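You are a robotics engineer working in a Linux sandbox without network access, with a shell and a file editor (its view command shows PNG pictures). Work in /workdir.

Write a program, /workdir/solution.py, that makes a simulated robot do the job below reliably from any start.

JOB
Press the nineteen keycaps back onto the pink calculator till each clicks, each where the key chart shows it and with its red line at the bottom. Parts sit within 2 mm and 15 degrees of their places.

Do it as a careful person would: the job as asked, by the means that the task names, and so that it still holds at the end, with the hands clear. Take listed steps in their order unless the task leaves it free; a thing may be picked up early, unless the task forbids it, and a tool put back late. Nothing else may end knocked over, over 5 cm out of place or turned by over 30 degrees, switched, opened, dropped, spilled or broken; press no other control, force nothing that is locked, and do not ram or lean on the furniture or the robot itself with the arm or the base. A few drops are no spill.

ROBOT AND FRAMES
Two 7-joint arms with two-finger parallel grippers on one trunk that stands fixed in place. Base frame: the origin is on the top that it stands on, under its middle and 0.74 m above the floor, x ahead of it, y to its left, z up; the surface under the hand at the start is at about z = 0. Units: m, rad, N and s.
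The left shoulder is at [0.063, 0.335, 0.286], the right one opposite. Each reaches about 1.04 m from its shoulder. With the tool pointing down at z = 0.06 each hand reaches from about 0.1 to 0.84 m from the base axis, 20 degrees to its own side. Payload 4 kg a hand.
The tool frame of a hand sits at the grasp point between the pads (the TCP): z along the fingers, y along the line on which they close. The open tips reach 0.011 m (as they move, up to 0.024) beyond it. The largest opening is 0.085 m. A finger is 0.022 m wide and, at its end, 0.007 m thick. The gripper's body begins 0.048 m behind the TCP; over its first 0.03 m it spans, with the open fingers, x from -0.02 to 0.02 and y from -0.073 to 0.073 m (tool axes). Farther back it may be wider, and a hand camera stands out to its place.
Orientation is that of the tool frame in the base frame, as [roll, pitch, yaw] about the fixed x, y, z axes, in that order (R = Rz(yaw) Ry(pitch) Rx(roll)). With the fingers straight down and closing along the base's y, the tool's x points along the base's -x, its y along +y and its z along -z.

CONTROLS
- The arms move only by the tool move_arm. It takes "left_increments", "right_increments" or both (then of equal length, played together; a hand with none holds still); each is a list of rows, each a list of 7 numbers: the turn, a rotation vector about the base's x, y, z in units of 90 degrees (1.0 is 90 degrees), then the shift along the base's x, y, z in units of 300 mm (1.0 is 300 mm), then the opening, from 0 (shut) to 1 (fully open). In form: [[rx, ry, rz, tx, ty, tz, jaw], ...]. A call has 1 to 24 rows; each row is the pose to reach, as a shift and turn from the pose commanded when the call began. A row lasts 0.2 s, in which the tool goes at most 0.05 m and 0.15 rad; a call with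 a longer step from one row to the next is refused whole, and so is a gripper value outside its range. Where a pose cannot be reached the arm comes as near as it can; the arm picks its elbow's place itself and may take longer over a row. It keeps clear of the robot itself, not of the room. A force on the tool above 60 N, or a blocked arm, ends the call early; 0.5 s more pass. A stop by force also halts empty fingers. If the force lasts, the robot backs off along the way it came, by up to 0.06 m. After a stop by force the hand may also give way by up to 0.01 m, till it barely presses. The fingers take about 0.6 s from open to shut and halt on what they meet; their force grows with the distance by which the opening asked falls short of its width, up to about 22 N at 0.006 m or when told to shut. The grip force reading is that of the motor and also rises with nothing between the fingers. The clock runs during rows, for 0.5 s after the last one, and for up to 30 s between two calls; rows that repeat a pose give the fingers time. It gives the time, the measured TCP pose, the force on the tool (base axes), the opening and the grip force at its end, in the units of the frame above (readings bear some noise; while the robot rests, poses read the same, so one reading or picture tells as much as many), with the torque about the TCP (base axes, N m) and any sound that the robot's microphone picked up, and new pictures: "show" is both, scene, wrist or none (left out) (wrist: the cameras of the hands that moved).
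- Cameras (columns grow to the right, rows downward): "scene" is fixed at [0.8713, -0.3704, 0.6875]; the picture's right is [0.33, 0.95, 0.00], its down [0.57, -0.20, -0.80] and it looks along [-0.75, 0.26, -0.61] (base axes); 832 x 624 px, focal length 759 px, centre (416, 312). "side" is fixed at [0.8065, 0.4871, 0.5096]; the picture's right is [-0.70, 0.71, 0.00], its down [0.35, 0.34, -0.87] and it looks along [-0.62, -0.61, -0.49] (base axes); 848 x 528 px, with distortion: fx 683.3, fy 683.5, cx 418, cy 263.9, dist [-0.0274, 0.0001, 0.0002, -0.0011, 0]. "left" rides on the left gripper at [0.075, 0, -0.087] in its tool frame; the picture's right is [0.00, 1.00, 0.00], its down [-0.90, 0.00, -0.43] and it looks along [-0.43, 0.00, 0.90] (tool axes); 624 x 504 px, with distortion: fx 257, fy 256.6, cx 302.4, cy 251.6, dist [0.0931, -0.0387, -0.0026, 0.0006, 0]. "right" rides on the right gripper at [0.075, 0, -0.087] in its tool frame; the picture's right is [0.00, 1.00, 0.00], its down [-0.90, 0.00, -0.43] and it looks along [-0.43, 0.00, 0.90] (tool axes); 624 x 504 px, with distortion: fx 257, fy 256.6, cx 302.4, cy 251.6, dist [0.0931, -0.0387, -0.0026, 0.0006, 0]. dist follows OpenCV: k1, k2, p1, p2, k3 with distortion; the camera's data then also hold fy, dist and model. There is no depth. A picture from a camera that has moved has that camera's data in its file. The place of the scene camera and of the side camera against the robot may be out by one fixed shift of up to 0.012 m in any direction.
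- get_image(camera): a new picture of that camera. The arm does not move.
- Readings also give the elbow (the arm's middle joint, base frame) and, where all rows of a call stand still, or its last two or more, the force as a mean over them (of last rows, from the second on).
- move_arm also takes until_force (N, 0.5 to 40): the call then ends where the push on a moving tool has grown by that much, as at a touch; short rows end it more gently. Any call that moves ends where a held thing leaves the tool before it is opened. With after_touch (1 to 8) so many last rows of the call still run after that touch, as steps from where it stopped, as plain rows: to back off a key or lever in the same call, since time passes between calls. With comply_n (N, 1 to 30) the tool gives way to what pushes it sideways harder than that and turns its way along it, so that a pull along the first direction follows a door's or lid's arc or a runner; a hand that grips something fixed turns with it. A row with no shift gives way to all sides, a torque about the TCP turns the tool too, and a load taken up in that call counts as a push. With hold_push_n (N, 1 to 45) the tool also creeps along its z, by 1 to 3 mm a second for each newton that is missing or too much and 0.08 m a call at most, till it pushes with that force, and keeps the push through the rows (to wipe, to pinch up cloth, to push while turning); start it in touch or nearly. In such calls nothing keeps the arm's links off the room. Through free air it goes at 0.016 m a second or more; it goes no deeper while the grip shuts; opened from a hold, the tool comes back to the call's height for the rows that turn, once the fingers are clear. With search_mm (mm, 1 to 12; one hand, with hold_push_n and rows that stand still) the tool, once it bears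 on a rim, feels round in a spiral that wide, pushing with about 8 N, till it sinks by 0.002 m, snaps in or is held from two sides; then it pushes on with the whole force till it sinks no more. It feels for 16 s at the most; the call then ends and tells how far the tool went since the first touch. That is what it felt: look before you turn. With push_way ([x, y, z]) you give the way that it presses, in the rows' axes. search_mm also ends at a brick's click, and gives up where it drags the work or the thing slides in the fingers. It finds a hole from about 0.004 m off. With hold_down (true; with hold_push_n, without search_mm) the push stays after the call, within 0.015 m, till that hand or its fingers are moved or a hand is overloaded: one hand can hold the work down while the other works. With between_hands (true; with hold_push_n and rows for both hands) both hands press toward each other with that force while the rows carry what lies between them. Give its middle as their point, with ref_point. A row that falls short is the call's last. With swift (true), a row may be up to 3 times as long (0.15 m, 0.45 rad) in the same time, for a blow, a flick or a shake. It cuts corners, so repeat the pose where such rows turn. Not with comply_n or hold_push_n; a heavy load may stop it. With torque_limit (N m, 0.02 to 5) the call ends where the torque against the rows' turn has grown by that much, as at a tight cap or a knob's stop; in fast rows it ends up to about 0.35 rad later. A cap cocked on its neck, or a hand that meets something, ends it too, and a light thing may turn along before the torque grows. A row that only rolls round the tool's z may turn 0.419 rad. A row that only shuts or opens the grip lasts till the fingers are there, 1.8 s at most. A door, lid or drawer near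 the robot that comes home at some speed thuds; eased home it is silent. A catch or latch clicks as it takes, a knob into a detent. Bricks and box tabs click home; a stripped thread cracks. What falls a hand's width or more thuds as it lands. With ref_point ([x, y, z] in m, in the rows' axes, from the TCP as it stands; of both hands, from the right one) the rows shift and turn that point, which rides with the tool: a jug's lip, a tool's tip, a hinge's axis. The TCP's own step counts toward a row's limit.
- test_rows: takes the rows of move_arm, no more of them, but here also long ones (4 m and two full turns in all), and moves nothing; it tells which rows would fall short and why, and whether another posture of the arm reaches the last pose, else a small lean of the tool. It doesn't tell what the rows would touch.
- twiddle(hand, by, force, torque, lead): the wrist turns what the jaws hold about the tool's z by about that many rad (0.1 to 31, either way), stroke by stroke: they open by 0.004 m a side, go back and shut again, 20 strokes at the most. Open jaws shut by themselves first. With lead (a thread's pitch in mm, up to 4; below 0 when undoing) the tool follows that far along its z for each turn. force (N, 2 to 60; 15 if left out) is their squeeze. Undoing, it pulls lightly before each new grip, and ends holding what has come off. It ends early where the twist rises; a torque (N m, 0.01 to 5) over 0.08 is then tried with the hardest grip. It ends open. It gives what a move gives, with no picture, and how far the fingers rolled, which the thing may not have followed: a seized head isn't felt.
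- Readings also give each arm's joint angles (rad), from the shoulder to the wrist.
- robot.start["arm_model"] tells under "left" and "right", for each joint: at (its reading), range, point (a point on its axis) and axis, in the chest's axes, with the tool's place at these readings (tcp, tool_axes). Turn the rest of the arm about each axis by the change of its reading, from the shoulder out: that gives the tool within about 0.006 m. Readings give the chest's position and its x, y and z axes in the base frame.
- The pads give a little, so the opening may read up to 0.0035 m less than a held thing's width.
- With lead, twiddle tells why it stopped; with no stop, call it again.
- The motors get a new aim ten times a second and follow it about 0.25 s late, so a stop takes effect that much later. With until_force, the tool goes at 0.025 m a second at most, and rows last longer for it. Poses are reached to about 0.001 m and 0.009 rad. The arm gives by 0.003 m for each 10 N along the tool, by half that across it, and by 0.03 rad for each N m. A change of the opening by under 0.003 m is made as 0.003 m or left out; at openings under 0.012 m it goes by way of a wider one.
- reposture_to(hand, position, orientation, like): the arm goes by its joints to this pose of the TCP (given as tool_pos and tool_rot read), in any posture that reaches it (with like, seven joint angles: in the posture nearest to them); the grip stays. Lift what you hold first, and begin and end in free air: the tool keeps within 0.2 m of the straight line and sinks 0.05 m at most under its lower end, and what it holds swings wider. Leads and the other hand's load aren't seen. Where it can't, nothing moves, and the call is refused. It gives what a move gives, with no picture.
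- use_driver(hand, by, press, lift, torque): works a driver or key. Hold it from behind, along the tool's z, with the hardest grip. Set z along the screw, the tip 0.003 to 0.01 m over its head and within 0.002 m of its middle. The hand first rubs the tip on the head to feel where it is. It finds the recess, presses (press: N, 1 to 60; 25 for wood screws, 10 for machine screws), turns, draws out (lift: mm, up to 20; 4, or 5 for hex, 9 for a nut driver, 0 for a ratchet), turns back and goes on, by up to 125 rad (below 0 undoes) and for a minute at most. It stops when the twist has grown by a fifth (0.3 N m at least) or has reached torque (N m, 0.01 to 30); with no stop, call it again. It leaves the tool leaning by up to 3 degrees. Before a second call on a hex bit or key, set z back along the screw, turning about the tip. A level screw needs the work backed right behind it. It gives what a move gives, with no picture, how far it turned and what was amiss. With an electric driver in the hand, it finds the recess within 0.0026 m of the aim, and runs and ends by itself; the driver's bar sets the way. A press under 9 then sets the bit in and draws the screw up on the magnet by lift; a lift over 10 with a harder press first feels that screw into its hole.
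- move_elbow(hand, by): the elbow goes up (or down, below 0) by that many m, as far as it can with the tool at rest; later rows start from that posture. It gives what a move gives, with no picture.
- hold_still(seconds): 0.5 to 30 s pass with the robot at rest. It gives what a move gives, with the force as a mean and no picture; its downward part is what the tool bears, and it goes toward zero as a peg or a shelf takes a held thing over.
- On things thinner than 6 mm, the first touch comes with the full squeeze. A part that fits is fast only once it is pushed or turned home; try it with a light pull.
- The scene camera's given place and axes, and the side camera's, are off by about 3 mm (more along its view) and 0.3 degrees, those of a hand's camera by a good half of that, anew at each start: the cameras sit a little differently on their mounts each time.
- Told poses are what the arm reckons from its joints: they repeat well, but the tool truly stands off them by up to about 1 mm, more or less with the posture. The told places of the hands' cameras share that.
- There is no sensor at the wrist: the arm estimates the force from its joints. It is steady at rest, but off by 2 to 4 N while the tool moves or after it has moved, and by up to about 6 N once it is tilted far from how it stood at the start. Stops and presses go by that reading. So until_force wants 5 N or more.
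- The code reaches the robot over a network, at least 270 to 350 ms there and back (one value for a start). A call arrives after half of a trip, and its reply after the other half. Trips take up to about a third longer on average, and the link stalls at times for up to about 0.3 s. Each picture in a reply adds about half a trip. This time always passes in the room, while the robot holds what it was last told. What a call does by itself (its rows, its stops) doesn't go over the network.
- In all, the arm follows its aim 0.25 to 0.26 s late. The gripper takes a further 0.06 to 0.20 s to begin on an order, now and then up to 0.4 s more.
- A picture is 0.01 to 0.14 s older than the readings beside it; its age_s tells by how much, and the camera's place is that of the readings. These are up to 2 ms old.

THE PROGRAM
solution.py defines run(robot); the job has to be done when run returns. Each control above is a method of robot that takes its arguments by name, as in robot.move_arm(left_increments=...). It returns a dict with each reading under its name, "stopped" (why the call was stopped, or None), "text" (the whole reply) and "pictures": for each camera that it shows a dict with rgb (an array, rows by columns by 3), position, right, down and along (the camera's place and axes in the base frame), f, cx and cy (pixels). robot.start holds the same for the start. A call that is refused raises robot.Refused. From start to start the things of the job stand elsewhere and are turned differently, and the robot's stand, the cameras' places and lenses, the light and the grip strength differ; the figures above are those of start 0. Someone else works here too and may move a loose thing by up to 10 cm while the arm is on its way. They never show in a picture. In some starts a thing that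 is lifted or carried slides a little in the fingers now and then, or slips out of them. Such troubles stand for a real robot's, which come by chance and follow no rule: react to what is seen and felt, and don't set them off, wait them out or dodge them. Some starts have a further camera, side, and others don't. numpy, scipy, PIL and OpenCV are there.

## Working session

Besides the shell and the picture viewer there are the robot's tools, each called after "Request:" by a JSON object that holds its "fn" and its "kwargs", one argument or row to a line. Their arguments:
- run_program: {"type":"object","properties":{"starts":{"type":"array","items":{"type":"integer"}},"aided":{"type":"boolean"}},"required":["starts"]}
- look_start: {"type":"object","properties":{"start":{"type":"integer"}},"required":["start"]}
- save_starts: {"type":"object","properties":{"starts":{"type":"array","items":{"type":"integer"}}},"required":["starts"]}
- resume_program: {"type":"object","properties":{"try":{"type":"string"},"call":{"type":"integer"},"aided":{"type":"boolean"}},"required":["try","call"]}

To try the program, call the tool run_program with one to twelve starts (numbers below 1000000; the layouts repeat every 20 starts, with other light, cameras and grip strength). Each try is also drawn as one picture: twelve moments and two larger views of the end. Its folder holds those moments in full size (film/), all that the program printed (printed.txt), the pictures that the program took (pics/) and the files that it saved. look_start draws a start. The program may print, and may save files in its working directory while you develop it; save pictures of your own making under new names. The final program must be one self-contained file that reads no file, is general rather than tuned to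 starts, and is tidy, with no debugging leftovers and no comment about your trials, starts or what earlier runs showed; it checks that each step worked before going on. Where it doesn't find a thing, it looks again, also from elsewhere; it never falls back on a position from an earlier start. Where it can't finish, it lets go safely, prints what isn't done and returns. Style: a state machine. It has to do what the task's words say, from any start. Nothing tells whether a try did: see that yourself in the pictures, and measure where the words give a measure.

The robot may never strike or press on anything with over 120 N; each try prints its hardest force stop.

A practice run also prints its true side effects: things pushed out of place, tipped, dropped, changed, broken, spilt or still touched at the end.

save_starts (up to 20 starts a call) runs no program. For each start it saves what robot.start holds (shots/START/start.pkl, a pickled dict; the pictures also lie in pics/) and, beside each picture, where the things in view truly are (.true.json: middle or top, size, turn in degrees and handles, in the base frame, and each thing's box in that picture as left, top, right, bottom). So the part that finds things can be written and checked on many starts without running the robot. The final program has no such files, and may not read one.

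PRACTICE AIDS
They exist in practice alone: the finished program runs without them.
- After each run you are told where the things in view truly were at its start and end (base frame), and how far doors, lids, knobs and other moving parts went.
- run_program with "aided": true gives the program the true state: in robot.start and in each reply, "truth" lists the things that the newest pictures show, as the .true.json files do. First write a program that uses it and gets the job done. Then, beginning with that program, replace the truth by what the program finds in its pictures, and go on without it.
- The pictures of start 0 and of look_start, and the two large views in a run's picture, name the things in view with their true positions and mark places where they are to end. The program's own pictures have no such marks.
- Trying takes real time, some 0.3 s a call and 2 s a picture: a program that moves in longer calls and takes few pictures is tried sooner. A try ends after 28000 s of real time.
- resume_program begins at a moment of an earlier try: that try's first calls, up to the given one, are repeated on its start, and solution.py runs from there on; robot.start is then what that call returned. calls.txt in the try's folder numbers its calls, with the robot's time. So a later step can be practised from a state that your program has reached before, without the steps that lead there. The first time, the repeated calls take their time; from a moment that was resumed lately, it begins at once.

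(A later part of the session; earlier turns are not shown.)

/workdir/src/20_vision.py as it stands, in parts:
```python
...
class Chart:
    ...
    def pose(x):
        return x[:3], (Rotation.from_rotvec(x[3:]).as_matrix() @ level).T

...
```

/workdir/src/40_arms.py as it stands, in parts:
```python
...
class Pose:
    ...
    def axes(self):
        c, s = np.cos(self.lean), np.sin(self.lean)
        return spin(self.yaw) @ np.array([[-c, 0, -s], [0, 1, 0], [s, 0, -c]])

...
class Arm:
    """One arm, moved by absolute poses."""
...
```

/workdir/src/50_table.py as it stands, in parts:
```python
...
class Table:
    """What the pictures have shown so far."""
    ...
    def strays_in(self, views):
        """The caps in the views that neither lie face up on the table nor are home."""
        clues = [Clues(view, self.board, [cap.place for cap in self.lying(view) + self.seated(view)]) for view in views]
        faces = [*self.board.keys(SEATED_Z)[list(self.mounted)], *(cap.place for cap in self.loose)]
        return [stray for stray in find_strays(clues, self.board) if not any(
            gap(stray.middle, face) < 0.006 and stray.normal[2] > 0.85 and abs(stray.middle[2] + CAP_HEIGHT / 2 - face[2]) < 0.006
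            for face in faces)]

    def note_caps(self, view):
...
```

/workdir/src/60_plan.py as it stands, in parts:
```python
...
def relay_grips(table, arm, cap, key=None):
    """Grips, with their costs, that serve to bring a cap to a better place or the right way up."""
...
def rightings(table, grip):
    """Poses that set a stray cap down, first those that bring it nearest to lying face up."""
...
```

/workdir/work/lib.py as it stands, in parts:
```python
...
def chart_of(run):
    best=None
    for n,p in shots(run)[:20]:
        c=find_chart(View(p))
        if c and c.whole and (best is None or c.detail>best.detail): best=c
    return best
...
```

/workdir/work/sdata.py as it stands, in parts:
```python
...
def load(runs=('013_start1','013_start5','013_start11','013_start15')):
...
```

```bash
cd /workdir && cat src/50_table.py src/60_plan.py
```

```text
# ---------------------------------------------------------------------------------------------
# What is known of the table, and the room that a hand needs on it
# ---------------------------------------------------------------------------------------------

PICK_JAW, RELEASE_JAW = 0.030, 0.026
PAD_HALF_WIDTH = 0.011


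def marked(points, margin):
    """Obstacles are rows of x, y, z and the distance to keep from that point."""
    points = np.reshape(points, (-1, 3))
    return np.c_[points, np.full(len(points), margin)]


def patch(origin, along, across, step):
    """Points on a rectangle, given by a corner and its two sides."""
    a, b = (np.linspace(0, 1, int(np.linalg.norm(side) / step) + 2) for side in (along, across))
    return origin + a[:, None, None] * along + b[None, :, None] * across


def robot_body(arms):
    """The feet of the arms, and the mast between them with its bracket."""
    feet = [ring(at_height(arm.shoulder, z), 0.047) for arm in arms for z in (0.03, 0.1, 0.2, 0.3)]
    mast = [ring(np.array([x, 0.0, z]), radius) for x, z, radius in (
        (0.0, 0.04, 0.048), (0.0, 0.1, 0.04), (-0.02, 0.15, 0.018), (-0.04, 0.2, 0.018), (-0.07, 0.3, 0.018))]
    bracket = patch(np.array([0.04, -0.026, 0.1]), np.array([0.03, 0, 0]), np.array([0, 0.052, 0]), 0.015)
    return np.vstack([marked(feet, 0.015), marked(mast, 0.004), marked(bracket, -0.0002)])


def clearance(pose, obstacles, jaw=PICK_JAW):
    """The room to spare round the hand at this pose, and on its way there along the fingers."""
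    half = jaw / 2
    rear, front, side, foot = np.array([                 # towards the camera, sideways, above the tips
        (-0.011, 0.011, half + 0.0075, 0.0),             # pads
        (-0.014, 0.014, half + 0.016, 0.020),            # fingers
        (-0.020, 0.020, half + 0.034, 0.037),
        (-0.020, 0.020, 0.068, 0.060),
        (-0.040, 0.040, 0.045, 0.085),                   # body
        (0.000, 0.100, 0.025, 0.088),                    # camera
        (-0.048, 0.098, 0.048, 0.150)]).T[:, :, None]    # wrist
    x, y, z = ((obstacles[:, :3] - pose.tip) @ pose.axes).T
    outside = np.maximum([np.maximum(rear - x, x - front), np.abs(y) - side, foot + z], 0.0)
    return float((np.linalg.norm(outside, axis=0).min(0) - obstacles[:, 3]).min(initial=1.0))


class Table:
    """What the pictures have shown so far."""

    def __init__(self, arms):
        self.chart = None
        self.board = None
        self.mounted = set()        # keys whose cap is home
        self.loose = []             # caps that lie face up on the table
        self.strays = []            # caps that lie in some other way
        self.spots = []             # places where caps have lain, so where the table is bare and level
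        self.standing = np.zeros((0, 3))
        self.robot = robot_body(arms)

    def tall(self, but=None):
        """The obstacles that a travelling hand may meet."""
        parts = [self.robot, marked(self.standing, 0.007), marked(self.standing * [1, 1, 0.4], 0.003),
                 marked([stray.middle for stray in self.strays if stray is not but], CAP_RADIUS + 0.003)]
        if self.chart:
            up, left, _ = self.chart.axes
            corner = self.chart.origin - 0.056 * up - 0.080 * left
            parts.append(marked(patch(corner, 0.146 * up, 0.160 * left, 0.008), 0.004))
        return np.vstack(parts)

    def over_keys(self, but=None):
        """The obstacles for a hand that sets a cap on its stem."""
        faces = [ring(place, CAP_RADIUS + 0.0012) for place in self.board.keys(SEATED_Z)[list(self.mounted)]]
        return np.vstack([self.tall(but), marked(faces, 0.0002)])

    def obstacles(self, but=None):
        """All obstacles but one cap."""
        along, across = spin(self.board.yaw).T[:2]
        corner = self.board.middle - BOARD_SIDE * across + HOUSING_Z * UP
        deck = patch(corner + BOARD_FRONT * along, (DISPLAY_FRONT - BOARD_FRONT) * along, 2 * BOARD_SIDE * across, 0.008)
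        display = patch(corner + DISPLAY_FRONT * along, (BOARD_BACK - DISPLAY_FRONT) * along + (DISPLAY_Z - HOUSING_Z) * UP,
                        2 * BOARD_SIDE * across, 0.008)
        caps = [at_height(cap.place, CAP_RADIUS) for cap in self.loose if cap is not but]
        return np.vstack([self.over_keys(but), marked(deck, 0.002), marked(display, 0.002),
                          marked(self.board.keys(STEM_Z), 0.003), marked(caps, CAP_RADIUS + 0.0015)])

    def note_board(self, view):
        sighting = find_board(view, self.chart, self.board)
        if sighting:
            if self.board is None:
                self.mounted = {key for key, cap in sighting.caps.items() if sighting.board.bears(cap, key)}
            self.board = sighting.board
            self.mounted -= set(sighting.stems)
            self.standing = self.standing[(self.standing[:, 2] > DISPLAY_Z + 0.015) | ~self.board.covers(self.standing, 0.015)]
        return sighting

    def lying(self, view):
        """The caps that the view shows face up on the table."""
        return [cap for cap in find_caps(view, self.chart, CAP_HEIGHT)
                if abs(rim_height(view, cap.place) - CAP_HEIGHT) < 0.06 * view.position[2]
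                and not self.board.covers(view.on_level(view.pixels(cap.place), SEATED_Z)[0], -0.008)]

    def seated(self, view):
        """The caps that the view shows plainly where they were pressed home."""
        return [cap for cap in find_caps(view, self.chart, SEATED_Z)
                if cap.key in self.mounted and cap.fit > 0.88 and self.board.bears(cap, cap.key)]

    def strays_in(self, views):
        """The caps in the views that neither lie face up on the table nor are home."""
        clues = [Clues(view, self.board, [cap.place for cap in self.lying(view) + self.seated(view)]) for view in views]
        faces = [*self.board.keys(SEATED_Z)[list(self.mounted)], *(cap.place for cap in self.loose)]
        return [stray for stray in find_strays(clues, self.board) if not any(
            gap(stray.middle, face) < 0.006 and stray.normal[2] > 0.85 and abs(stray.middle[2] + CAP_HEIGHT / 2 - face[2]) < 0.006
            for face in faces)]

    def note_caps(self, view):
        for cap in self.lying(view):
            there = [old for old in self.loose if gap(old.place, cap.place) < 0.014]
            if there and there[0].detail > 1.15 * cap.detail and gap(there[0].place, cap.place) < 0.006:
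                continue
            self.loose = [old for old in self.loose if gap(old.place, cap.place) >= 0.014
                          and not (old.key == cap.key and old.sure and cap.sure)] + [cap]
            if all(gap(spot, cap.place) > 0.015 for spot in self.spots):
                self.spots.append(at_height(cap.place, 0.0))

    def forget(self, cap):
        self.loose = [other for other in self.loose if other is not cap]
        self.strays = [other for other in self.strays if other is not cap]

    def wanted(self):
        """The loose caps paired with the bare keys that they are most like."""
        keys = [key for key in range(KEYS) if key not in self.mounted]
        if not self.loose or not keys:
            return []
        caps, columns = linear_sum_assignment([cap.fits[keys] for cap in self.loose], maximize=True)
        pairs = [(self.loose[i], self.loose[i].key if self.loose[i].sure else keys[j]) for i, j in zip(caps, columns)]
        return [(cap, key) for cap, key in pairs if key in keys]


# ---------------------------------------------------------------------------------------------
# Planning
# ---------------------------------------------------------------------------------------------

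CRUISE_Z = 0.048               # at this height the tips and a held cap pass over the calculator
STRAY_Z = 0.066                # the same for a cap that is held in any way
SURVEY_Z = 0.25
YAWS = np.linspace(-np.pi, np.pi, 24, endpoint=False)
LEANS = np.array([-0.5, -0.25, 0.0, 0.25, 0.5, 0.7, 0.9])

# How far the tips reach down a cap, and the height of its face when they let it go on the stem.
# The shallow grip keeps the tips above neighbours that leave no room for a finger.
DEEP, SHALLOW = (0.0075, RESTING_Z + 0.0017), (0.0035, SEATED_Z + 0.004)


@dataclass
class Grip:
    """A way to hold a cap."""
    arm: Arm
    cap: "Cap | Stray"
    key: int                    # None for a stray
    pose: Pose
    release: float = None       # the face's height on the stem; None for a grip that is of no use there

    @property
    def cruise(self):
        return STRAY_Z if self.key is None else CRUISE_Z

    def carried_to(self, place, yaw):
        """The hand's pose that brings the cap's face to this place and turn."""
        turn = yaw - self.cap.yaw
        return Pose(place + spin(turn) @ (self.pose.tip - self.cap.place), self.pose.yaw + turn, self.pose.lean)

    def on_stem(self, board):
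        return self.carried_to(board.keys(self.release)[self.key], board.yaw)


def boxed_in(key):
    """Whether a key is one of the few that, left to the last, leave all others room for a deep grip."""
    return all(index % 2 for index in divmod(key, COLS))


def lifted(pose, z=CRUISE_Z):
    """The pose drawn back along the fingers, or as nearly so as leads it up steeply, to this height."""
    back = -Pose(pose.tip, pose.yaw, np.clip(pose.lean, -0.5, 0.5)).axes[:, 2]
    return pose.shifted((z - pose.tip[2]) / back[2] * back)


def workable(arm, pose):
    return arm.reaches(pose) and arm.reaches(lifted(pose))


def nearby(obstacles, point):
    return obstacles[np.linalg.norm(obstacles[:, :2] - point[:2], axis=1) < 0.3]


def effort(arm, pose):
    """A cost for the wrist's turn and bend, and for the hand's way to a pose."""
    now, twist = arm.pose, arm.polar(pose)[3]
    return 0.25 * abs(twist - arm.polar(now)[3]) + pose.lean * np.cos(twist) + 3.0 * gap(pose.tip, now.tip)


def direct_grips(table, arm, cap, key):
    """Upright grips, with their costs, from which this arm brings the cap to its stem."""
    board = table.board
    obstacles, over_keys = nearby(table.obstacles(but=cap), cap.place), nearby(table.over_keys(), board.middle)
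    tall = nearby(table.tall(), board.middle)
    for yaw in YAWS:
        for penalty, (depth, release) in ((0.0, DEEP), (2.5, SHALLOW)):
            grip = Grip(arm, cap, key, Pose(cap.place - depth * UP, yaw), release)
            goal = grip.on_stem(board)
            if workable(arm, grip.pose) and workable(arm, goal) and clearance(goal, over_keys, RELEASE_JAW) > 0:
                room = min(clearance(grip.pose, obstacles), clearance(goal, tall, RELEASE_JAW))
                keys_in_view = min((board.middle - goal.tip) @ goal.axes[:, 0], 0.0)
                if room > 0:
                    yield effort(arm, grip.pose) + penalty - 150 * min(room, 0.008) - 10 * keys_in_view, grip
                    break


def righted(grip, leans):
    """How near to lying face up the cap comes if it is set down at each of these leans: 0 to 1."""
    normal = grip.pose.axes.T @ grip.cap.normal
    upward = np.sin(leans) * normal[0] - np.cos(leans) * normal[2]
    return np.interp(upward, [-1.0, -0.5, -0.25, 0.0, 0.5, 0.75, 1.0], [0.0, 0.05, 0.42, 0.5, 0.5, 0.92, 1.0])


def first_touch(cap, axes):
    """How far past a cap's middle the finger tips must be to meet it at its widest on both sides."""
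    rim = np.array(ring(np.zeros(3), CAP_RADIUS, 36)) @ np.linalg.svd(cap.normal[None])[2][::-1]
    _, aside, ahead = (np.vstack([rim + CAP_HEIGHT / 2 * cap.normal, rim - CAP_HEIGHT / 2 * cap.normal]) @ axes).T
    return max(ahead[np.abs(aside - edge) < 0.0005].min() for edge in (aside.min(), aside.max()))


def relay_grips(table, arm, cap, key=None):
    """Grips, with their costs, that serve to bring a cap to a better place or the right way up."""
    obstacles = nearby(table.obstacles(but=cap), cap.middle)
    below = half_height(cap.normal) - 0.002
    for lean, yaw in product(LEANS, YAWS):
        axes = Pose(cap.middle, yaw, lean).axes
        square = abs(axes[:, 1] @ cap.normal)
        misfit = square * np.sqrt(1 - min(square, 1.0) ** 2)
        if misfit > 0.25 or not workable(arm, Pose(cap.middle, yaw, lean)):
            continue
        touch = first_touch(cap, axes)
        deepest = min((below - PAD_HALF_WIDTH * abs(np.sin(lean))) / np.cos(lean), 0.004)
        for ahead, aside in product(np.arange(deepest, touch + 0.0005, -0.0015), (0.0, 0.005, -0.005)):
            grip = Grip(arm, cap, key, Pose(cap.middle + axes @ [aside, 0.0, ahead], yaw, lean))
            if (room := clearance(grip.pose, obstacles)) > 0:
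                yield (effort(arm, grip.pose) - 200 * min(room, 0.012) - 700 * min(ahead - touch, 0.005) + 100 * abs(aside)
                       + 2 * abs(lean) + 5 * misfit - 12 * righted(grip, LEANS).max()), grip
                break


def free_spots(table, start, room):
    """The spots with so much room round them, those on the way from start to the keyboard first."""
    obstacles = table.obstacles()
    spots = [spot for spot in table.spots
             if (np.linalg.norm(obstacles[:, :2] - spot[:2], axis=1) - obstacles[:, 3]).min() > room]
    return sorted(spots, key=lambda spot: gap(spot, start) + gap(spot, table.board.middle))


def stopovers(table, arms, grip):
    """Poses that set a held cap down, first those after which it can be gripped for its stem."""
    obstacles, others = table.obstacles(), []
    for spot in free_spots(table, grip.arm.pose.tip, 0.022):
        for turn in sorted(YAWS[::2], key=abs):
            cap = replace(grip.cap, place=at_height(spot, CAP_HEIGHT), yaw=grip.cap.yaw + turn)
            pose = grip.carried_to(cap.place, cap.yaw)
            if workable(grip.arm, pose) and clearance(pose, nearby(obstacles, spot)) > 0.004:
                if any(any(direct_grips(table, arm, cap, grip.key)) for arm in arms):
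                    yield pose
                    break
                others.append(pose)
    yield from others


def rightings(table, grip):
    """Poses that set a stray cap down, first those that bring it nearest to lying face up."""
    arm, obstacles, options = grip.arm, table.obstacles(), []
    for spot in free_spots(table, arm.pose.tip, 0.022)[:12]:
        around = nearby(obstacles, spot)
        for (lean, worth), yaw in product(zip(LEANS, righted(grip, LEANS)), YAWS[::2]):
            turn = Pose(spot, yaw, lean).axes @ grip.pose.axes.T
            tip = at_height(spot, half_height(turn @ grip.cap.normal)) + turn @ (grip.pose.tip - grip.cap.middle)
            pose = Pose(at_height(tip, max(tip[2], 0.0007 + PAD_HALF_WIDTH * abs(np.sin(lean)))), yaw, lean)
            if workable(arm, pose) and (room := clearance(pose, around)) > 0.004:
                options.append((effort(arm, pose) - 100 * min(room, 0.015) + abs(lean) - 20 * worth, pose))
    return [pose for _, pose in sorted(options, key=lambda option: option[0])]


def viewpoints(table, arm, target, height):
    """Poses, with their costs, from which the target is in the clear part of the picture."""
    tall = nearby(table.tall(), target)
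    for rise, aside in [(rise, aside) for rise in (0.0, 0.05, 0.11) for aside in (0.0, -0.07, 0.07)]:
        for yaw in YAWS:
            pose = Pose(at_height(target + spin(yaw) @ [0.055, aside, 0.0], height + rise), yaw)
            if arm.reaches(pose) and clearance(pose, tall) > 0.012:
                yield effort(arm, pose) + 25 * rise + 12 * abs(aside), pose


def route(table, arm, goal):
    """The lowest way to a pose that keeps well clear of what stands on the table."""
    start, tall = arm.pose, table.tall()
    ways = []
    for height in (CRUISE_Z, 0.08, 0.12, 0.16, 0.2, SURVEY_Z):
        a, b = (pose.at(max(pose.tip[2], height)) for pose in (start, goal))
        room = min(clearance(pose, tall) for pose in [a, *arm.sweep(a, b, fine=3)])
        stops = [pose for pose, near in ((a, start), (b, goal)) if pose.tip[2] > near.tip[2] + 0.003] + [goal]
        ways.append((min(room, 0.015) - 0.03 * height, stops))
        if room > 0.015:
            break
    return arm.path(max(ways, key=lambda way: way[0])[1])
```

```bash
cd /workdir && cat src/70_job.py; cat work/debug.py work/exp5.py; cat work/odd.py
```

```text
# ---------------------------------------------------------------------------------------------
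# The job, as a state machine: each state is a method that returns the next one
# ---------------------------------------------------------------------------------------------

LOOKOUTS = [np.array([x, y, 0.0]) for x, ys in ((0.30, (-0.2, -0.4, 0.0, 0.2, 0.4)), (0.16, (0.15, -0.15, -0.48, 0.48)),
                                                (0.46, (0.4, 0.2, 0.0, -0.2, -0.4))) for y in ys]
MAX_TRIES, MAX_CHOICES = 12, 300


class Job:
    def __init__(self, robot):
        self.arms = [Arm(robot, name) for name in ("right", "left")]
        self.arm = self.arms[0]         # the arm at work
        self.table = Table(self.arms)
        self.overview = []              # the pictures of the first look round
        self.parked, self.calibrated = set(), set()
        self.grip = None
        self.origin = None              # the pose at which the held cap was taken
        self.suspects = []              # places where a cap may have gone astray
        self.cleared = []               # such places that were examined in this round of the search
        self.lookouts = []              # where the search is yet to look
        self.tries = Counter()
        self.random = np.random.default_rng(0)

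    def run(self):
        state = self.survey
        while state:
            DEBUG(self, state.__name__)
            try:
                state = state()
            except Dropped:
                state = self.dropped
        self.finish()

    def count(self, what):
        self.tries[what] += 1
        return self.tries[what]

    # Moving and looking -----------------------------------------------------------------------

    def park(self, arm):
        for bearing in (0.6, 0.3, 0.0):
            tip = at_height(arm.shoulder + 0.42 * heading(bearing * arm.side), 0.33)
            poses = route(self.table, arm, Pose(tip, bearing * arm.side + np.clip(arm.polar(arm.pose)[3], 1.0, 5.2)))
            if arm.can_play(poses) and arm.play(poses):
                self.parked.add(arm)
                return

    def travel(self, arm, goal, onward=None):
        """Takes a hand to a pose and a picture there, provided that it can go onward from it."""
        for other in self.arms:
            if other is not arm and other not in self.parked:
                self.park(other)
        if not arm.holding:
            arm.jaw = PICK_JAW
        poses = route(self.table, arm, goal)
        if not arm.can_play(poses + ([onward] if onward else [])):
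            DEBUG(self, "barred", arm.name, goal.tip.round(3), round(arm.polar(goal)[3], 2), goal.lean)
            arm.barred.append(onward or goal)
            return False
        self.arm = arm
        self.parked.discard(arm)
        return arm.play(poses, look=True)

    def ranked(self, options):
        """The choices of (cost, arm, choice), the cheapest first."""
        return [choice for _, _, choice in sorted(options, key=lambda option: option[0] + 1.5 * (option[1] is not self.arm))]

    def look_at(self, target, height, arms=None, unlike=()):
        """A picture of the target from about this height and from another side than the given yaws, or None."""
        arms = arms or ([self.arm] if self.arm.holding else self.arms)
        options = self.ranked((cost, arm, (arm, pose)) for arm in arms for cost, pose in viewpoints(self.table, arm, target, height)
                              if all(abs(wrap(pose.yaw - yaw)) > 1.4 for yaw in unlike))
        for arm, pose in islice((option for option in options if option[0].reaches(option[1])), 8):
            if self.travel(arm, pose):
                return arm.view
        return None

    def look_round(self, target, height, arms=None):
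        """Pictures of the target from up to three sides, all by one hand."""
        yaws = []
        while len(yaws) < 3 and (view := self.look_at(target, height, [self.arm] if yaws else arms, yaws)):
            yaws.append(self.arm.pose.yaw)
            yield view

    def note(self, view):
        sighting = self.table.note_board(view)
        self.table.note_caps(view)
        return sighting

    # Getting to know the table ----------------------------------------------------------------

    def survey(self):
        """Maps what stands on the table, from three pictures a small step apart at each station."""
        right, left = self.arms
        for arm, y, yaw in ((right, -0.35, 0.55), (left, -0.02, 0.0), (left, 0.30, 0.55)):
            station, views = Pose(np.array([0.42, y, SURVEY_Z]), yaw), []
            for step in ([0, 0, 0], [0, 0.04, 0], [-0.04, 0, 0]):
                if self.travel(arm, station.shifted(step)):
                    views.append(arm.view)
            if len(views) > 1:
                self.table.standing = np.vstack([self.table.standing, find_standing(views)])
            self.overview += views[::2]
        return self.read_chart

    def read_chart(self):
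        glimpses = [chart.origin for chart in map(find_chart, self.overview) if chart]
        targets = glimpses[:2] + LOOKOUTS
        for _ in range(2 * len(LOOKOUTS)):
            if not targets:
                break
            view = self.look_at(targets.pop(0), 0.17)
            chart = view and find_chart(view)
            if chart and chart.whole and (chart.detail > 850 or self.tries["chart"] > 1):
                self.table.chart = chart
                self.overview.append(view)
                return self.find_keyboard
            if chart and (count := self.count("chart")) <= 6:
                targets.insert(0, chart.origin + 0.01 * (count - 1) * heading(2.4 * count))
        print("The key chart was not found.")
        return None

    def find_keyboard(self):
        first = self.table.board is None
        hints = [hint for hint in map(find_pink, self.overview) if hint is not None] if first else []
        rounds = ([] if first else [self.table.board.middle]) + LOOKOUTS
        sighting = None
        while not sighting and (hints or rounds):
            if hints:
                view = self.look_at(hints.pop(0), 0.1)
                sighting = view and self.table.note_board(view)
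            elif (view := self.look_at(rounds.pop(0), 0.2)) and (hint := find_pink(view)) is not None:
                hints = [hint, hint + [-0.03, 0.0, 0.0]]
        if not sighting:
            print("The calculator was not found.")
            self.tries["choose"] = MAX_CHOICES
            return self.set_down if self.arm.holding else None
        for view in (self.overview if first else []) + [self.arm.view]:
            self.table.note_caps(view)
        return self.carry if self.arm.holding else self.choose

    def calibrate(self):
        """Finds how the working hand's camera sits, from three sides of the keyboard."""
        arm = self.grip.arm
        seen = [(view, sighting) for view in self.look_round(self.table.board.middle, 0.08, [arm])
                if (sighting := self.note(view))]
        mount = calibrate(*zip(*seen)) if len(seen) > 1 else None
        DEBUG(self, "mount", len(seen), None if mount is None else (mount * 1e3).round(1))
        if mount is not None:
            arm.mount = mount
        if mount is not None or self.count(arm) > 2:
            self.calibrated.add(arm)
        return self.choose if seen else self.find_keyboard

    def search(self):
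        """Looks over the table again for caps that are missing."""
        if not self.lookouts:
            rounds = self.count("search")
            if rounds > 3:
                return None
            for arm in self.arms:
                arm.barred = []
            self.cleared = []
            self.lookouts = [self.table.board.middle] + [place + 0.04 * (rounds - 1) * heading(2.4 * rounds) for place in LOOKOUTS]
        if view := self.look_at(self.lookouts.pop(0), 0.12):
            self.note(view)
            self.suspect(self.table.strays_in([view]))
        return self.choose

    # One cap ----------------------------------------------------------------------------------

    def best_grip(self, wanted):
        """The best grip for any of these caps and keys; chance has a say for those that gave trouble."""
        for last, grips in product((False, True), (direct_grips, relay_grips)):
            ranked = self.ranked((cost + 0.4 * max(self.tries[key] - 1, 0) * self.random.random(), arm, grip)
                                 for cap, key in wanted if boxed_in(key) == last
                                 for arm in self.arms for cost, grip in grips(self.table, arm, cap, key))
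            if ranked:
                return ranked[0]
        return None

    def choose(self):
        """Decides what to do next."""
        table = self.table
        if self.count("choose") > MAX_CHOICES:
            return None
        if len(table.mounted) == KEYS:
            return self.inspect
        if self.suspects:
            return self.examine
        rescues = self.ranked((cost + 0.3 * self.tries["rescue"] * self.random.random(), arm, grip) for stray in table.strays
                              for arm in self.arms for cost, grip in relay_grips(table, arm, stray))
        if rescues and self.tries["rescue"] < MAX_TRIES:
            self.grip = rescues[0]
            return self.rescue
        self.grip = self.best_grip([(cap, key) for cap, key in table.wanted() if self.tries[key] < MAX_TRIES])
        if self.grip is None:
            return self.search
        return self.approach if self.grip.arm in self.calibrated else self.calibrate

    def approach(self):
        """Goes over the cap and makes sure that it is still there, and which one it is."""
        grip = self.grip
        if not self.travel(grip.arm, lifted(grip.pose), grip.pose):
            return self.choose
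        self.table.forget(grip.cap)
        self.note(grip.arm.view)
        self.grip = self.best_grip([(cap, key) for cap, key in self.table.wanted() if gap(cap.place, grip.cap.place) < 0.014])
        if self.grip is None or self.grip.arm is not grip.arm or (grip.release and not self.grip.release):
            self.count(grip.key)
            return self.choose
        alike = abs(wrap(self.grip.pose.yaw - grip.pose.yaw)) < 0.6 and abs(self.grip.pose.lean - grip.pose.lean) < 0.3
        return self.pick if alike or self.travel(grip.arm, lifted(self.grip.pose), self.grip.pose) else self.choose

    def grasp(self, thinnest):
        """Goes down round the cap, shuts the fingers and lifts it; tells whether they hold it."""
        arm, grip = self.arm, self.grip
        arm.move(lifted(grip.pose, grip.cruise))
        arm.move(grip.pose, until_force=10)
        if np.linalg.norm(arm.pose.tip - grip.pose.tip) < 0.003:
            arm.move(arm.pose, jaw=0.0)
            arm.holding, arm.clicked = thinnest < arm.opening < 2 * CAP_RADIUS + 0.004, False
        self.table.forget(grip.cap)
        self.grip, self.origin = replace(grip, pose=arm.pose), arm.pose
        if not arm.holding:
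            arm.move(arm.pose, jaw=PICK_JAW)
            self.suspects.append(grip.cap.middle)
        arm.move(lifted(grip.pose, grip.cruise))
        return arm.holding

    def pick(self):
        self.count(self.grip.key)
        if not self.grasp(2 * CAP_RADIUS - 0.003):
            return self.choose
        cap, pose = self.grip.cap, self.grip.pose
        centred = cap.place - (cap.place - pose.tip) @ pose.axes[:, 1] * pose.axes[:, 1]
        self.grip = replace(self.grip, cap=replace(cap, place=centred))
        return self.carry if self.grip.release else self.set_down

    def carry(self):
        """Brings the cap over its stem, or as near it as leaves the keyboard in view."""
        table, goal = self.table, self.grip.on_stem(self.table.board)
        if (self.count(("carry", self.grip.key)) % 5 == 0 or not workable(self.arm, goal)
                or clearance(goal, table.over_keys(), RELEASE_JAW) <= 0):
            return self.set_down
        towards_camera = goal.axes[:, 0]
        hover = goal.at(CRUISE_Z).shifted(min((table.board.middle - goal.tip) @ towards_camera + 0.005, 0.0) * towards_camera)
        if not (self.arm.reaches(hover) and clearance(hover, table.tall()) > 0.004):
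            hover = goal.at(CRUISE_Z)
        return self.line_up if self.travel(self.arm, hover, goal) else self.set_down

    def regard_held_cap(self, view):
        """Takes in where the picture shows the cap in the fingers; tells whether it still sits well."""
        grip, pose = self.grip, self.arm.pose
        place = pose.tip + pose.axes @ grip.pose.axes.T @ (grip.cap.place - grip.pose.tip)
        yaw = grip.cap.yaw + pose.yaw - grip.pose.yaw
        caps = find_caps(view, self.table.chart, place[2], place, 0.004) + [self.table.chart.read(view, place, yaw)]
        cap = max((cap for cap in caps if gap(cap.place, place) < 0.005), key=lambda cap: cap.fit, default=None)
        DEBUG(self, "held", cap and cap.key, cap and round(cap.fit, 2), cap and ((cap.place - place) @ pose.axes * 1e3).round(1)[:2],
              cap and round(np.degrees(wrap(cap.yaw - yaw)), 1))
        if cap is None or not cap.could_be(grip.key) or gap(cap.place, place) > 0.002:
            return False
        self.grip = replace(grip, cap=cap, pose=pose)
        return True

    def line_up(self):
        """Measures the held cap against the keyboard in one picture."""
        view, planned = self.arm.view, self.grip.on_stem(self.table.board)
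        if not self.regard_held_cap(view):
            return self.set_down
        if not self.note(view):
            return self.find_keyboard
        goal = self.grip.on_stem(self.table.board)
        if gap(goal.tip, planned.tip) > 0.008 or abs(wrap(goal.yaw - planned.yaw)) > 0.15:
            return self.carry
        return self.lower

    def lower(self):
        """Sets the cap on its stem, and lets go once a picture shows it there."""
        arm, table = self.arm, self.table
        height = CRUISE_Z
        for tolerance in (0.001, 0.0012, 0.0015):
            goal = self.grip.on_stem(table.board)
            arm.move(arm.pose.at(height), goal.at(height), goal.at(CRUISE_Z - 0.010))
            arrived = arm.move(goal, look=True) and arm.pose.tip[2] < goal.tip[2] + 0.0012
            table.note_board(arm.view)
            if not arrived or not self.regard_held_cap(arm.view):
                break
            miss, height = gap(self.grip.cap.place, table.board.keys(0.0)[self.grip.key]), CRUISE_Z - 0.010
            DEBUG(self, "miss", round(miss * 1e3, 1))
            if miss < tolerance:
                arm.holding = False
                arm.move(goal, jaw=RELEASE_JAW)
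                arm.move(goal.at(CRUISE_Z), look=True)
                return self.check_seat
            if miss > 0.005:
                break
        arm.move(arm.pose.at(CRUISE_Z))
        if arrived or self.count(("blocked", self.grip.key)) % 2:
            return self.carry
        self.suspects.append(goal.tip)
        return self.set_down

    def check_seat(self):
        """Makes sure that the cap rests on its stem before it is pressed."""
        table, key, view = self.table, self.grip.key, self.arm.view
        table.note_board(view)
        place = table.board.keys(RESTING_Z)[key]
        caps = find_caps(view, table.chart, RESTING_Z, place, 0.002) + [table.chart.read(view, place, table.board.yaw)]
        DEBUG(self, "rests", [(round(c.fit, 2), round(gap(c.place, place) * 1e3, 1), round(np.degrees(wrap(c.yaw - table.board.yaw)))) for c in caps])
        if any(table.board.bears(cap, key) for cap in caps):
            return self.press
        self.suspects.append(place)
        return self.examine

    def press(self):
        """Presses the cap home with shut fingers, harder each time till it clicks."""
        arm, key = self.arm, self.grip.key
        above = Pose(self.table.board.keys(SEATED_Z + 0.008)[key], arm.pose.yaw)
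        arm.move(above.at(CRUISE_Z), jaw=0.0)
        arm.move(above)
        for depth in (0.005, 0.008, 0.011):
            arm.move(above.at(SEATED_Z), above.at(SEATED_Z - depth))
            DEBUG(self, "press", depth, arm.clicked)
            level = abs(arm.pose.tip[2] - SEATED_Z) < 0.0025
            if arm.clicked or not level:
                break
        home = level and (arm.clicked or arm.pose.tip[2] < SEATED_Z)
        arm.move(above.at(CRUISE_Z))
        if not home:
            self.count(("press", key))
            self.suspects.append(above.tip)
            return self.examine
        self.table.mounted.add(key)
        self.tries["search"] = self.tries["rescue"] = 0
        return self.choose

    def set_down(self):
        """Puts the held cap on a bare spot, to be gripped anew; failing all spots, back where it was."""
        arm, grip, table = self.arm, self.grip, self.table
        for pose in rightings(table, grip) if grip.key is None else stopovers(table, self.arms, grip):
            if workable(arm, pose) and self.travel(arm, lifted(pose, grip.cruise), pose):
                self.note(arm.view)
                if clearance(pose, table.obstacles()) > 0.002:
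                    break
        else:
            pose = self.origin
            self.travel(arm, lifted(pose, grip.cruise))
        arm.move(pose.shifted(0.0003 * UP), until_force=6)
        arm.holding = False
        arm.move(arm.pose, jaw=arm.opening + 0.005)
        arm.play([arm.pose] * 4)
        arm.move(lifted(pose), look=True)
        self.note(arm.view)
        if all(gap(cap.place, pose.tip) > 0.025 for cap in table.loose):
            self.suspects.insert(0, pose.tip)
        return self.choose

    # Caps that have gone astray ---------------------------------------------------------------

    def dropped(self):
        """Gets clear, and notes where to look for the cap."""
        arm, board = self.arm, self.table.board
        place = arm.pose.tip
        arm.move(arm.pose.at(max(place[2], 0.075)))
        self.suspects[:0] = [place] + [board.middle] * int(board.covers(place, 0.06) and gap(place, board.middle) > 0.04)
        return self.examine

    def suspect(self, strays):
        for stray in strays:
            if all(gap(stray.middle, place) > 0.025 for place in self.suspects + self.cleared):
                self.suspects.append(stray.middle)

    def examine(self):
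        """Looks at a suspected place from three sides, unless all caps turn out to be in order."""
        table, place, views = self.table, at_height(self.suspects.pop(0), CAP_HEIGHT), []
        for view in self.look_round(place, 0.075):
            views.append(view)
            sighting = self.note(view)
            for key, cap in sighting.caps.items() if sighting else ():
                if key not in table.mounted and table.board.bears(cap, key) and self.tries["press", key] < 2:
                    return self.reach_key(cap, key)
            if not table.strays and len({cap.key for cap in table.loose if cap.sure} | table.mounted) == KEYS:
                self.suspects = []
                return self.choose
        found = [stray for stray in table.strays_in(views) if stray.likeness > 0.45] if views else []
        DEBUG(self, "strays", len(views), [((s.middle * 1e3).round().tolist(), s.normal.round(2).tolist(), round(s.likeness, 2)) for s in found])
        self.cleared.append(place)
        table.strays = ([stray for stray in table.strays if gap(stray.middle, place) > 0.05]
                        + [stray for stray in found if gap(stray.middle, place) <= 0.05])
        self.suspect([stray for stray in found if gap(stray.middle, place) > 0.05])
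        return self.choose

    def reach_key(self, cap, key):
        """Goes over a cap that was found on its own stem."""
        table = self.table
        table.strays = [stray for stray in table.strays if gap(stray.middle, cap.place) > 0.01]
        poses = [(arm, Pose(table.board.keys(SEATED_Z)[key], yaw)) for arm in self.arms for yaw in YAWS]
        for arm, pose in self.ranked((effort(arm, pose), arm, (arm, pose)) for arm, pose in poses if clearance(pose, table.tall()) > 0):
            if workable(arm, pose) and self.travel(arm, pose.at(CRUISE_Z), pose):
                self.grip, arm.clicked = Grip(arm, cap, key, pose), False
                return self.check_seat if self.count(("seat", key)) < 3 else self.press
        return self.choose

    def rescue(self):
        """Picks up a cap that does not lie face up on the table."""
        grip = self.grip
        if not self.travel(grip.arm, lifted(grip.pose, grip.cruise), grip.pose):
            return self.choose
        self.count("rescue")
        return self.set_down if self.grasp(CAP_HEIGHT - 0.003) else self.choose

    # The end ----------------------------------------------------------------------------------

    def inspect(self):
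        """Checks each key against the chart."""
        view = self.look_at(self.table.board.middle, 0.08)
        sighting = view and self.note(view)
        if sighting:
            keys = sighting.board.keys(0.0)
            DEBUG(self, "final", [(k, c.key, round(gap(c.place, keys[k]) * 1e3, 1), round(np.degrees(wrap(c.yaw - sighting.board.yaw)))) for k, c in sighting.caps.items()])
        return self.choose if len(self.table.mounted) < KEYS else None

    def finish(self):
        for arm in self.arms:
            if arm not in self.parked:
                self.park(arm)
        missing = [divmod(key, COLS) for key in range(KEYS) if key not in self.table.mounted]
        print("Not done: " + ", ".join(f"row {row + 1} key {col + 1}" for row, col in missing) if missing
              else "All caps have clicked home.")


def run(robot):
    Job(robot).run()


def DEBUG(job, *what):
    a = job.arm
    g = job.grip
    r = a.reply
    with open("debug.txt", "a") as f:
        print(f"{r['time']:6.1f}", a.name[0], *what, "|", f"#{PICS[0]}", (a.pose.tip * 1e3).round(1), f"tw{a.polar(a.pose)[3]:.2f} q7 {r[a.name + '_joint angles'][6]:.2f} ln{a.pose.lean:.2f} op{a.opening * 1e3:.1f}",
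              f"key {g.key} {'R' if not g.release else 'S' if g.release == SHALLOW[1] else 'D'}" if g else "", len(job.table.loose), len(job.table.mounted), r["stopped"] or "", "SHORT" if "out of reach" in r["text"] else "", [k for k in r if k.startswith("heard")] and r.get("heard") or "", file=f)


PICS = [0]
_run = run


def run(robot):
    class Counted:
        start, Refused = robot.start, robot.Refused

        def __getattr__(self, name):
            def call(**kw):
                r = getattr(robot, name)(**kw)
                PICS[0] += len(r.get("pictures") or {})
                if name == "test_rows" and "every row is in reach" not in r["text"]:
                    with open("debug.txt", "a") as f:
                        print("   0.0 - test", r["text"].split("(", 1)[-1][:110], "|", file=f)
                return r
            return call
    _run(Counted())

class Exp(Job):
    """releases caps on purpose during carries, to practise the recovery"""
    rng=None; n=0
    def carry(self):
        A=self.arm; T=self.table
        if self.rng is None: self.rng=np.random.default_rng(int(abs(A.pose.tip[1])*1e5)); self.done=set()
        rng=self.rng
        if self.grip.key not in self.done and len(T.mounted)%3==2:
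            self.done.add(self.grip.key); self.done.add(len(T.mounted)+100)
            goal=self.grip.on_stem(T.board)
            for _ in range(20):
                f=rng.choice([rng.uniform(0,0.6),rng.uniform(0.7,1.0)])
                p=Pose(at_height(A.pose.tip*(1-f)+goal.tip*f+rng.uniform(-0.01,0.01,3),0.05),A.pose.yaw,rng.choice([0,0.3,-0.3,0.6]))
                if A.reaches(p) and clearance(p,T.tall())>0.015 and self.travel(A,p):
                    A.holding=False; A.move(p,jaw=PICK_JAW); DEBUG(self,'LETGO'); raise Dropped
        return Job.carry(self)

def _run(robot):
    Exp(robot).run()
import sys,re,glob
# prints non-routine lines of debug.txt
NEXT={'survey':['read_chart'],'read_chart':['find_keyboard'],'find_keyboard':['choose'],'calibrate':['choose'],'choose':['approach','calibrate','inspect'],'approach':['pick'],'pick':['carry'],'carry':['line_up'],'line_up':['lower'],'lower':['check_seat'],'check_seat':['press'],'press':['choose']}
def odd(path,maxn=60):
    prev=None;out=[];last=None
    for l in open(path):
        l=l.rstrip(); w=l.split(); tag=w[2]
        show=False
        if w[3]=='|':
            if prev and tag not in NEXT.get(prev,[]): show=True; l=l.replace(tag,prev+'>'+tag,1)
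            if prev in('search',) or tag=='search': show=prev=='choose' and last!='search'; 
            if prev=='set_down' and tag=='choose': show=False
            if tag!='choose': last=tag
            prev=tag
        elif tag=='held' and 'None' in l: show=True
        elif tag=='rests':
            T=eval(l.split('rests')[1].split('|')[0]); show=not T or T[0][0]<0.88 or T[0][1]>1.0 or abs(T[0][2])>6
        elif tag=='held':
            m=re.match(r'.*held (\S+) (\S+) \[\s*(\S+)\s+(\S+)\s*\] (\S+)',l); f,x,y,a=map(float,m.groups()[1:])
            show=f<0.85 or max(abs(x),abs(y))>1.25 or abs(a)>5
        elif tag=='miss':
            m=re.findall(r'-?\d+\.\d*',l.split('|')[0].split('miss')[1]); show=not m or max(abs(float(x)) for x in m)>0.89
        elif tag=='press': show='0.005 True' not in l
        elif tag=='mount': show='mount 3 [' not in l
        elif tag=='final':
            T=eval(l.split('final')[1].split('|')[0]); l=f"{w[0]} final n={len(T)} wrong={[t for t in T if t[0]!=t[1]]} maxoff={max(t[2] for t in T)} maxturn={max(abs(t[3]) for t in T)}"; show=True
        else: show=True
        if show or 'SHORT' in l: out.append(re.sub(r' +',' ',re.sub(r'q7 \S+ |ln-?0.0[01] ','',l))[:170])
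    print('==',path.split('/')[-2],len(out))
    print('\n'.join(out[:maxn]))
n=int(sys.argv[2]) if len(sys.argv)>2 else 40
for p in sorted(glob.glob(f'/workdir/runs/{sys.argv[1]}*/debug.txt')): odd(p,n)
```

```bash
cd /workdir && cat work/lib.py && cat work/sdata.py && ls shots/5 && ls runs/013_start5 | head
```

```text
import glob,pickle,numpy as np,cv2,sys,time
def load_src():
    return ''.join(open(f).read() for f in sorted(glob.glob('/workdir/src/*.py')))
open('/workdir/work/sol.py','w').write(load_src())
sys.path.insert(0,'/workdir/work')
from sol import *
def pics(run):
    log=pickle.load(open(f'/workdir/runs/{run}/log.pkl','rb'))
    return [p for r in log for k,p in (r.get('pictures') or {}).items() if k in('left','right')]
NAMES='ON 7 8 9 / C 4 5 6 x % 1 2 3 - 00 0 . = +'.split()
import json,os
from PIL import Image
def shot(path):
    path=path if path.startswith('/') else '/workdir/runs/'+path
    path=path.removesuffix('.png')
    p=json.load(open(path+'.json')); p['rgb']=np.array(Image.open(path+'.png').convert('RGB')); return p
def shots(run):
    return [(os.path.basename(f)[:-4],shot(f)) for f in sorted(glob.glob(f'/workdir/runs/{run}/pics/*.png')) if f.endswith(('left.png','right.png')) and not os.path.basename(f).startswith('000')]
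def chart_of(run):
    best=None
    for n,p in shots(run)[:20]:
        c=find_chart(View(p))
        if c and c.whole and (best is None or c.detail>best.detail): best=c
    return best
def at_time(run,t):
    """picture name nearest to robot time t"""
    import re
    calls=[(int(l.split()[0]),float(l.split()[1])) for l in open(f'/workdir/runs/{run}/calls.txt')]
    return min(calls,key=lambda c:abs(c[1]-t))[0]
def tip_of(v):
    R=np.array([[0,1,0],[-0.9026,0,-0.4305],[-0.4305,0,0.9026]])
    ax=v.axes.T@R
    return v.position+ax@np.array([-0.075,0,0.087+0.0243]),ax
def pic_at(run,t):
    """the last picture taken at or before robot time t (pictures are numbered by step, calls.txt by call)"""
    calls=[l.split() for l in open(f'/workdir/runs/{run}/calls.txt')]
    return calls
def names(run):
    return [os.path.basename(f)[:-4] for f in sorted(glob.glob(f'/workdir/runs/{run}/pics/*.png'),key=lambda f:int(os.path.basename(f).split('_')[0])) if f.endswith(('left.png','right.png')) and not os.path.basename(f).startswith('000')]
def near_pics(run,xyz,tol=1.0):
    out=[]
    for n in names(run):
        p=json.load(open(f'/workdir/runs/{run}/pics/{n}.json')); p['rgb']=np.zeros((2,2,3))
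        if np.linalg.norm(tip_of(View(p))[0]*1e3-xyz)<tol: out.append(n)
    return out
def sheet(run,ns,box=None,scale=1,cols=3,out='/workdir/work/a.png',gain=1.0):
    ims=[]
    for n in ns:
        if isinstance(n,int): n=names(run)[n-1]
        im=cv2.imread(f'/workdir/runs/{run}/pics/{n}.png')
        if box: im=im[box[1]:box[3],box[0]:box[2]]
        im=cv2.resize((im*gain).clip(0,255).astype('u1'),None,fx=scale,fy=scale,interpolation=cv2.INTER_CUBIC)
        cv2.putText(im,n,(3,14),0,0.5,(0,0,255),1); ims.append(im)
    while len(ims)%cols: ims.append(ims[0]*0)
    cv2.imwrite(out,np.vstack([np.hstack(ims[i:i+cols]) for i in range(0,len(ims),cols)]))
from lib import *
def load(runs=('013_start1','013_start5','013_start11','013_start15')):
    out=[]
    for run in runs:
        ns=names(run)
        for e in pickle.load(open(f'/workdir/runs/{run}/strays.pkl','rb')):
            if len(e['views'])<2: continue
            e['run']=run; e['V']=[View(shot(f'{run}/pics/{ns[i-1]}'),e['mount']) for i in e['views']]
            th={}
            for t in e['truth']:
                for x in (t['things'] if isinstance(t,dict) else t or []):
                    if 'keycap' in x['name']: th[tuple(x['centre'])]=x
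            e['things']=list(th.values()); e['B']=Board(*e['board'])
            out.append(e)
    return out
pics
start.pkl
calls.txt
debug.txt
film
film.png
pics
printed.txt
solution.py
strays.pkl
```

```bash
cd /workdir/work && cat > t30.py <<'E'
from sdata import *
import types
st=pickle.load(open('/workdir/shots/5/start.pkl','rb'))
robot=types.SimpleNamespace(start=st)
arms=[Arm(robot,n) for n in('right','left')]
D=load(('013_start5',))
chart=chart_of('013_start5')
for e in D[:6]:
    T=Table(arms); T.chart=chart; T.board=e['B']; T.mounted=set(e['mounted'])
    for v in e['V']: T.note_caps(v)
    T.spots+= [np.array([0.3,0.2,0]),np.array([0.25,-0.15,0])]
    t=time.time(); T.strays=[s for s in T.strays_in(e['V']) if s.likeness>0.45]; t1=time.time()
    for s in T.strays:
        gs=sorted([g for a in arms for g in relay_grips(T,a,s)],key=lambda g:g[0]); t2=time.time()
        print((s.middle*1e3).round(),s.normal.round(2),round(s.likeness,2),len(gs),f'{t1-t:.1f} {t2-t1:.1f}')
        if gs:
            c,g=gs[0]; r=rightings(T,g); t3=time.time()
            print('   ',round(c,1),g.arm.name,((g.pose.tip-s.middle)*1e3).round(1),round(g.pose.yaw,2),g.pose.lean,'->',len(r),r and ((r[0].tip*1e3).round(1),round(r[0].yaw,2),r[0].lean), r and (r[0].axes@g.pose.axes.T@s.normal).round(2),f'{t3-t2:.1f}')
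E
python3 t30.py
```

```text
[331.  28.  10.] [ 0.81 -0.58  0.04] 0.71 62 1.2 0.0
    -15.0 left [ 0.  0. -4.] 2.36 0.0 -> 43 (array([300. , 196.9,   9.3]), np.float64(1.57), np.float64(0.9)) [ 0.16 -0.58  0.8 ] 0.0
[ 235. -123.   23.] [-0.32 -0.36  0.88] 1.1 11 1.9 0.0
    -12.7 left [0.  0.  3.5] 0.79 0.0 -> 43 (array([300.7, 200.4,  11.2]), np.float64(0.52), np.float64(0.25)) [-0.2  -0.15  0.97] 0.0
[ 226. -154.   21.] [ 0.01 -0.05 -1.  ] 0.95 0 1.9 0.2
[ 235. -124.   23.] [-0.32 -0.37  0.87] 1.12 12 1.5 0.0
    -12.6 left [0.  0.  3.5] 0.79 0.0 -> 43 (array([300.7, 200.4,  11.3]), np.float64(0.52), np.float64(0.25)) [-0.2  -0.16  0.97] 0.0
[ 225. -156.   22.] [0.06 0.64 0.76] 0.72 0 1.5 0.1
[ 234. -124.   23.] [-0.31 -0.35  0.88] 1.15 11 1.9 0.0
    -12.7 left [0.  0.  3.5] 0.79 0.0 -> 43 (array([300.7, 200.4,  11.1]), np.float64(0.52), np.float64(0.25)) [-0.19 -0.14  0.97] 0.0
[ 258. -104.   25.] [-0.15  0.45  0.88] 1.03 0 1.9 0.1
[ 224. -155.   22.] [-0.33 -0.29 -0.9 ] 0.97 0 1.9 0.1
[331.  27.  10.] [ 0.82 -0.57 -0.05] 0.77 62 1.9 0.2
    -15.6 left [ 0.  0. -4.] 2.62 0.0 -> 43 (array([300. , 196.9,   9.3]), np.float64(1.57), np.float64(0.9)) [-0.09 -0.66  0.75] 0.0
[ 229. -124.   22.] [-0.01 -0.11  0.99] 1.19 0 2.6 0.1
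[ 258. -104.   25.] [-0.26  0.34  0.91] 1.01 0 2.6 0.1
[ 225. -154.   24.] [-0.06 -0.17 -0.98] 0.99 0 2.6 0.2
[ 257. -126.   22.] [-0.68  0.73 -0.01] 0.93 0 2.6 0.2
[332.  27.  10.] [ 0.83 -0.55 -0.02] 0.75 63 2.6 0.3
    -15.8 left [ 0.  0. -4.] 2.62 0.0 -> 43 (array([300. , 196.9,   9.3]), np.float64(1.57), np.float64(0.9)) [-0.06 -0.64  0.77] 0.0
```

```bash
cd /workdir && cat src/*.py work/debug.py work/exp5.py > solution.py && python3 -c "import solution" && rm -rf __pycache__
```

```text
(no output)
```

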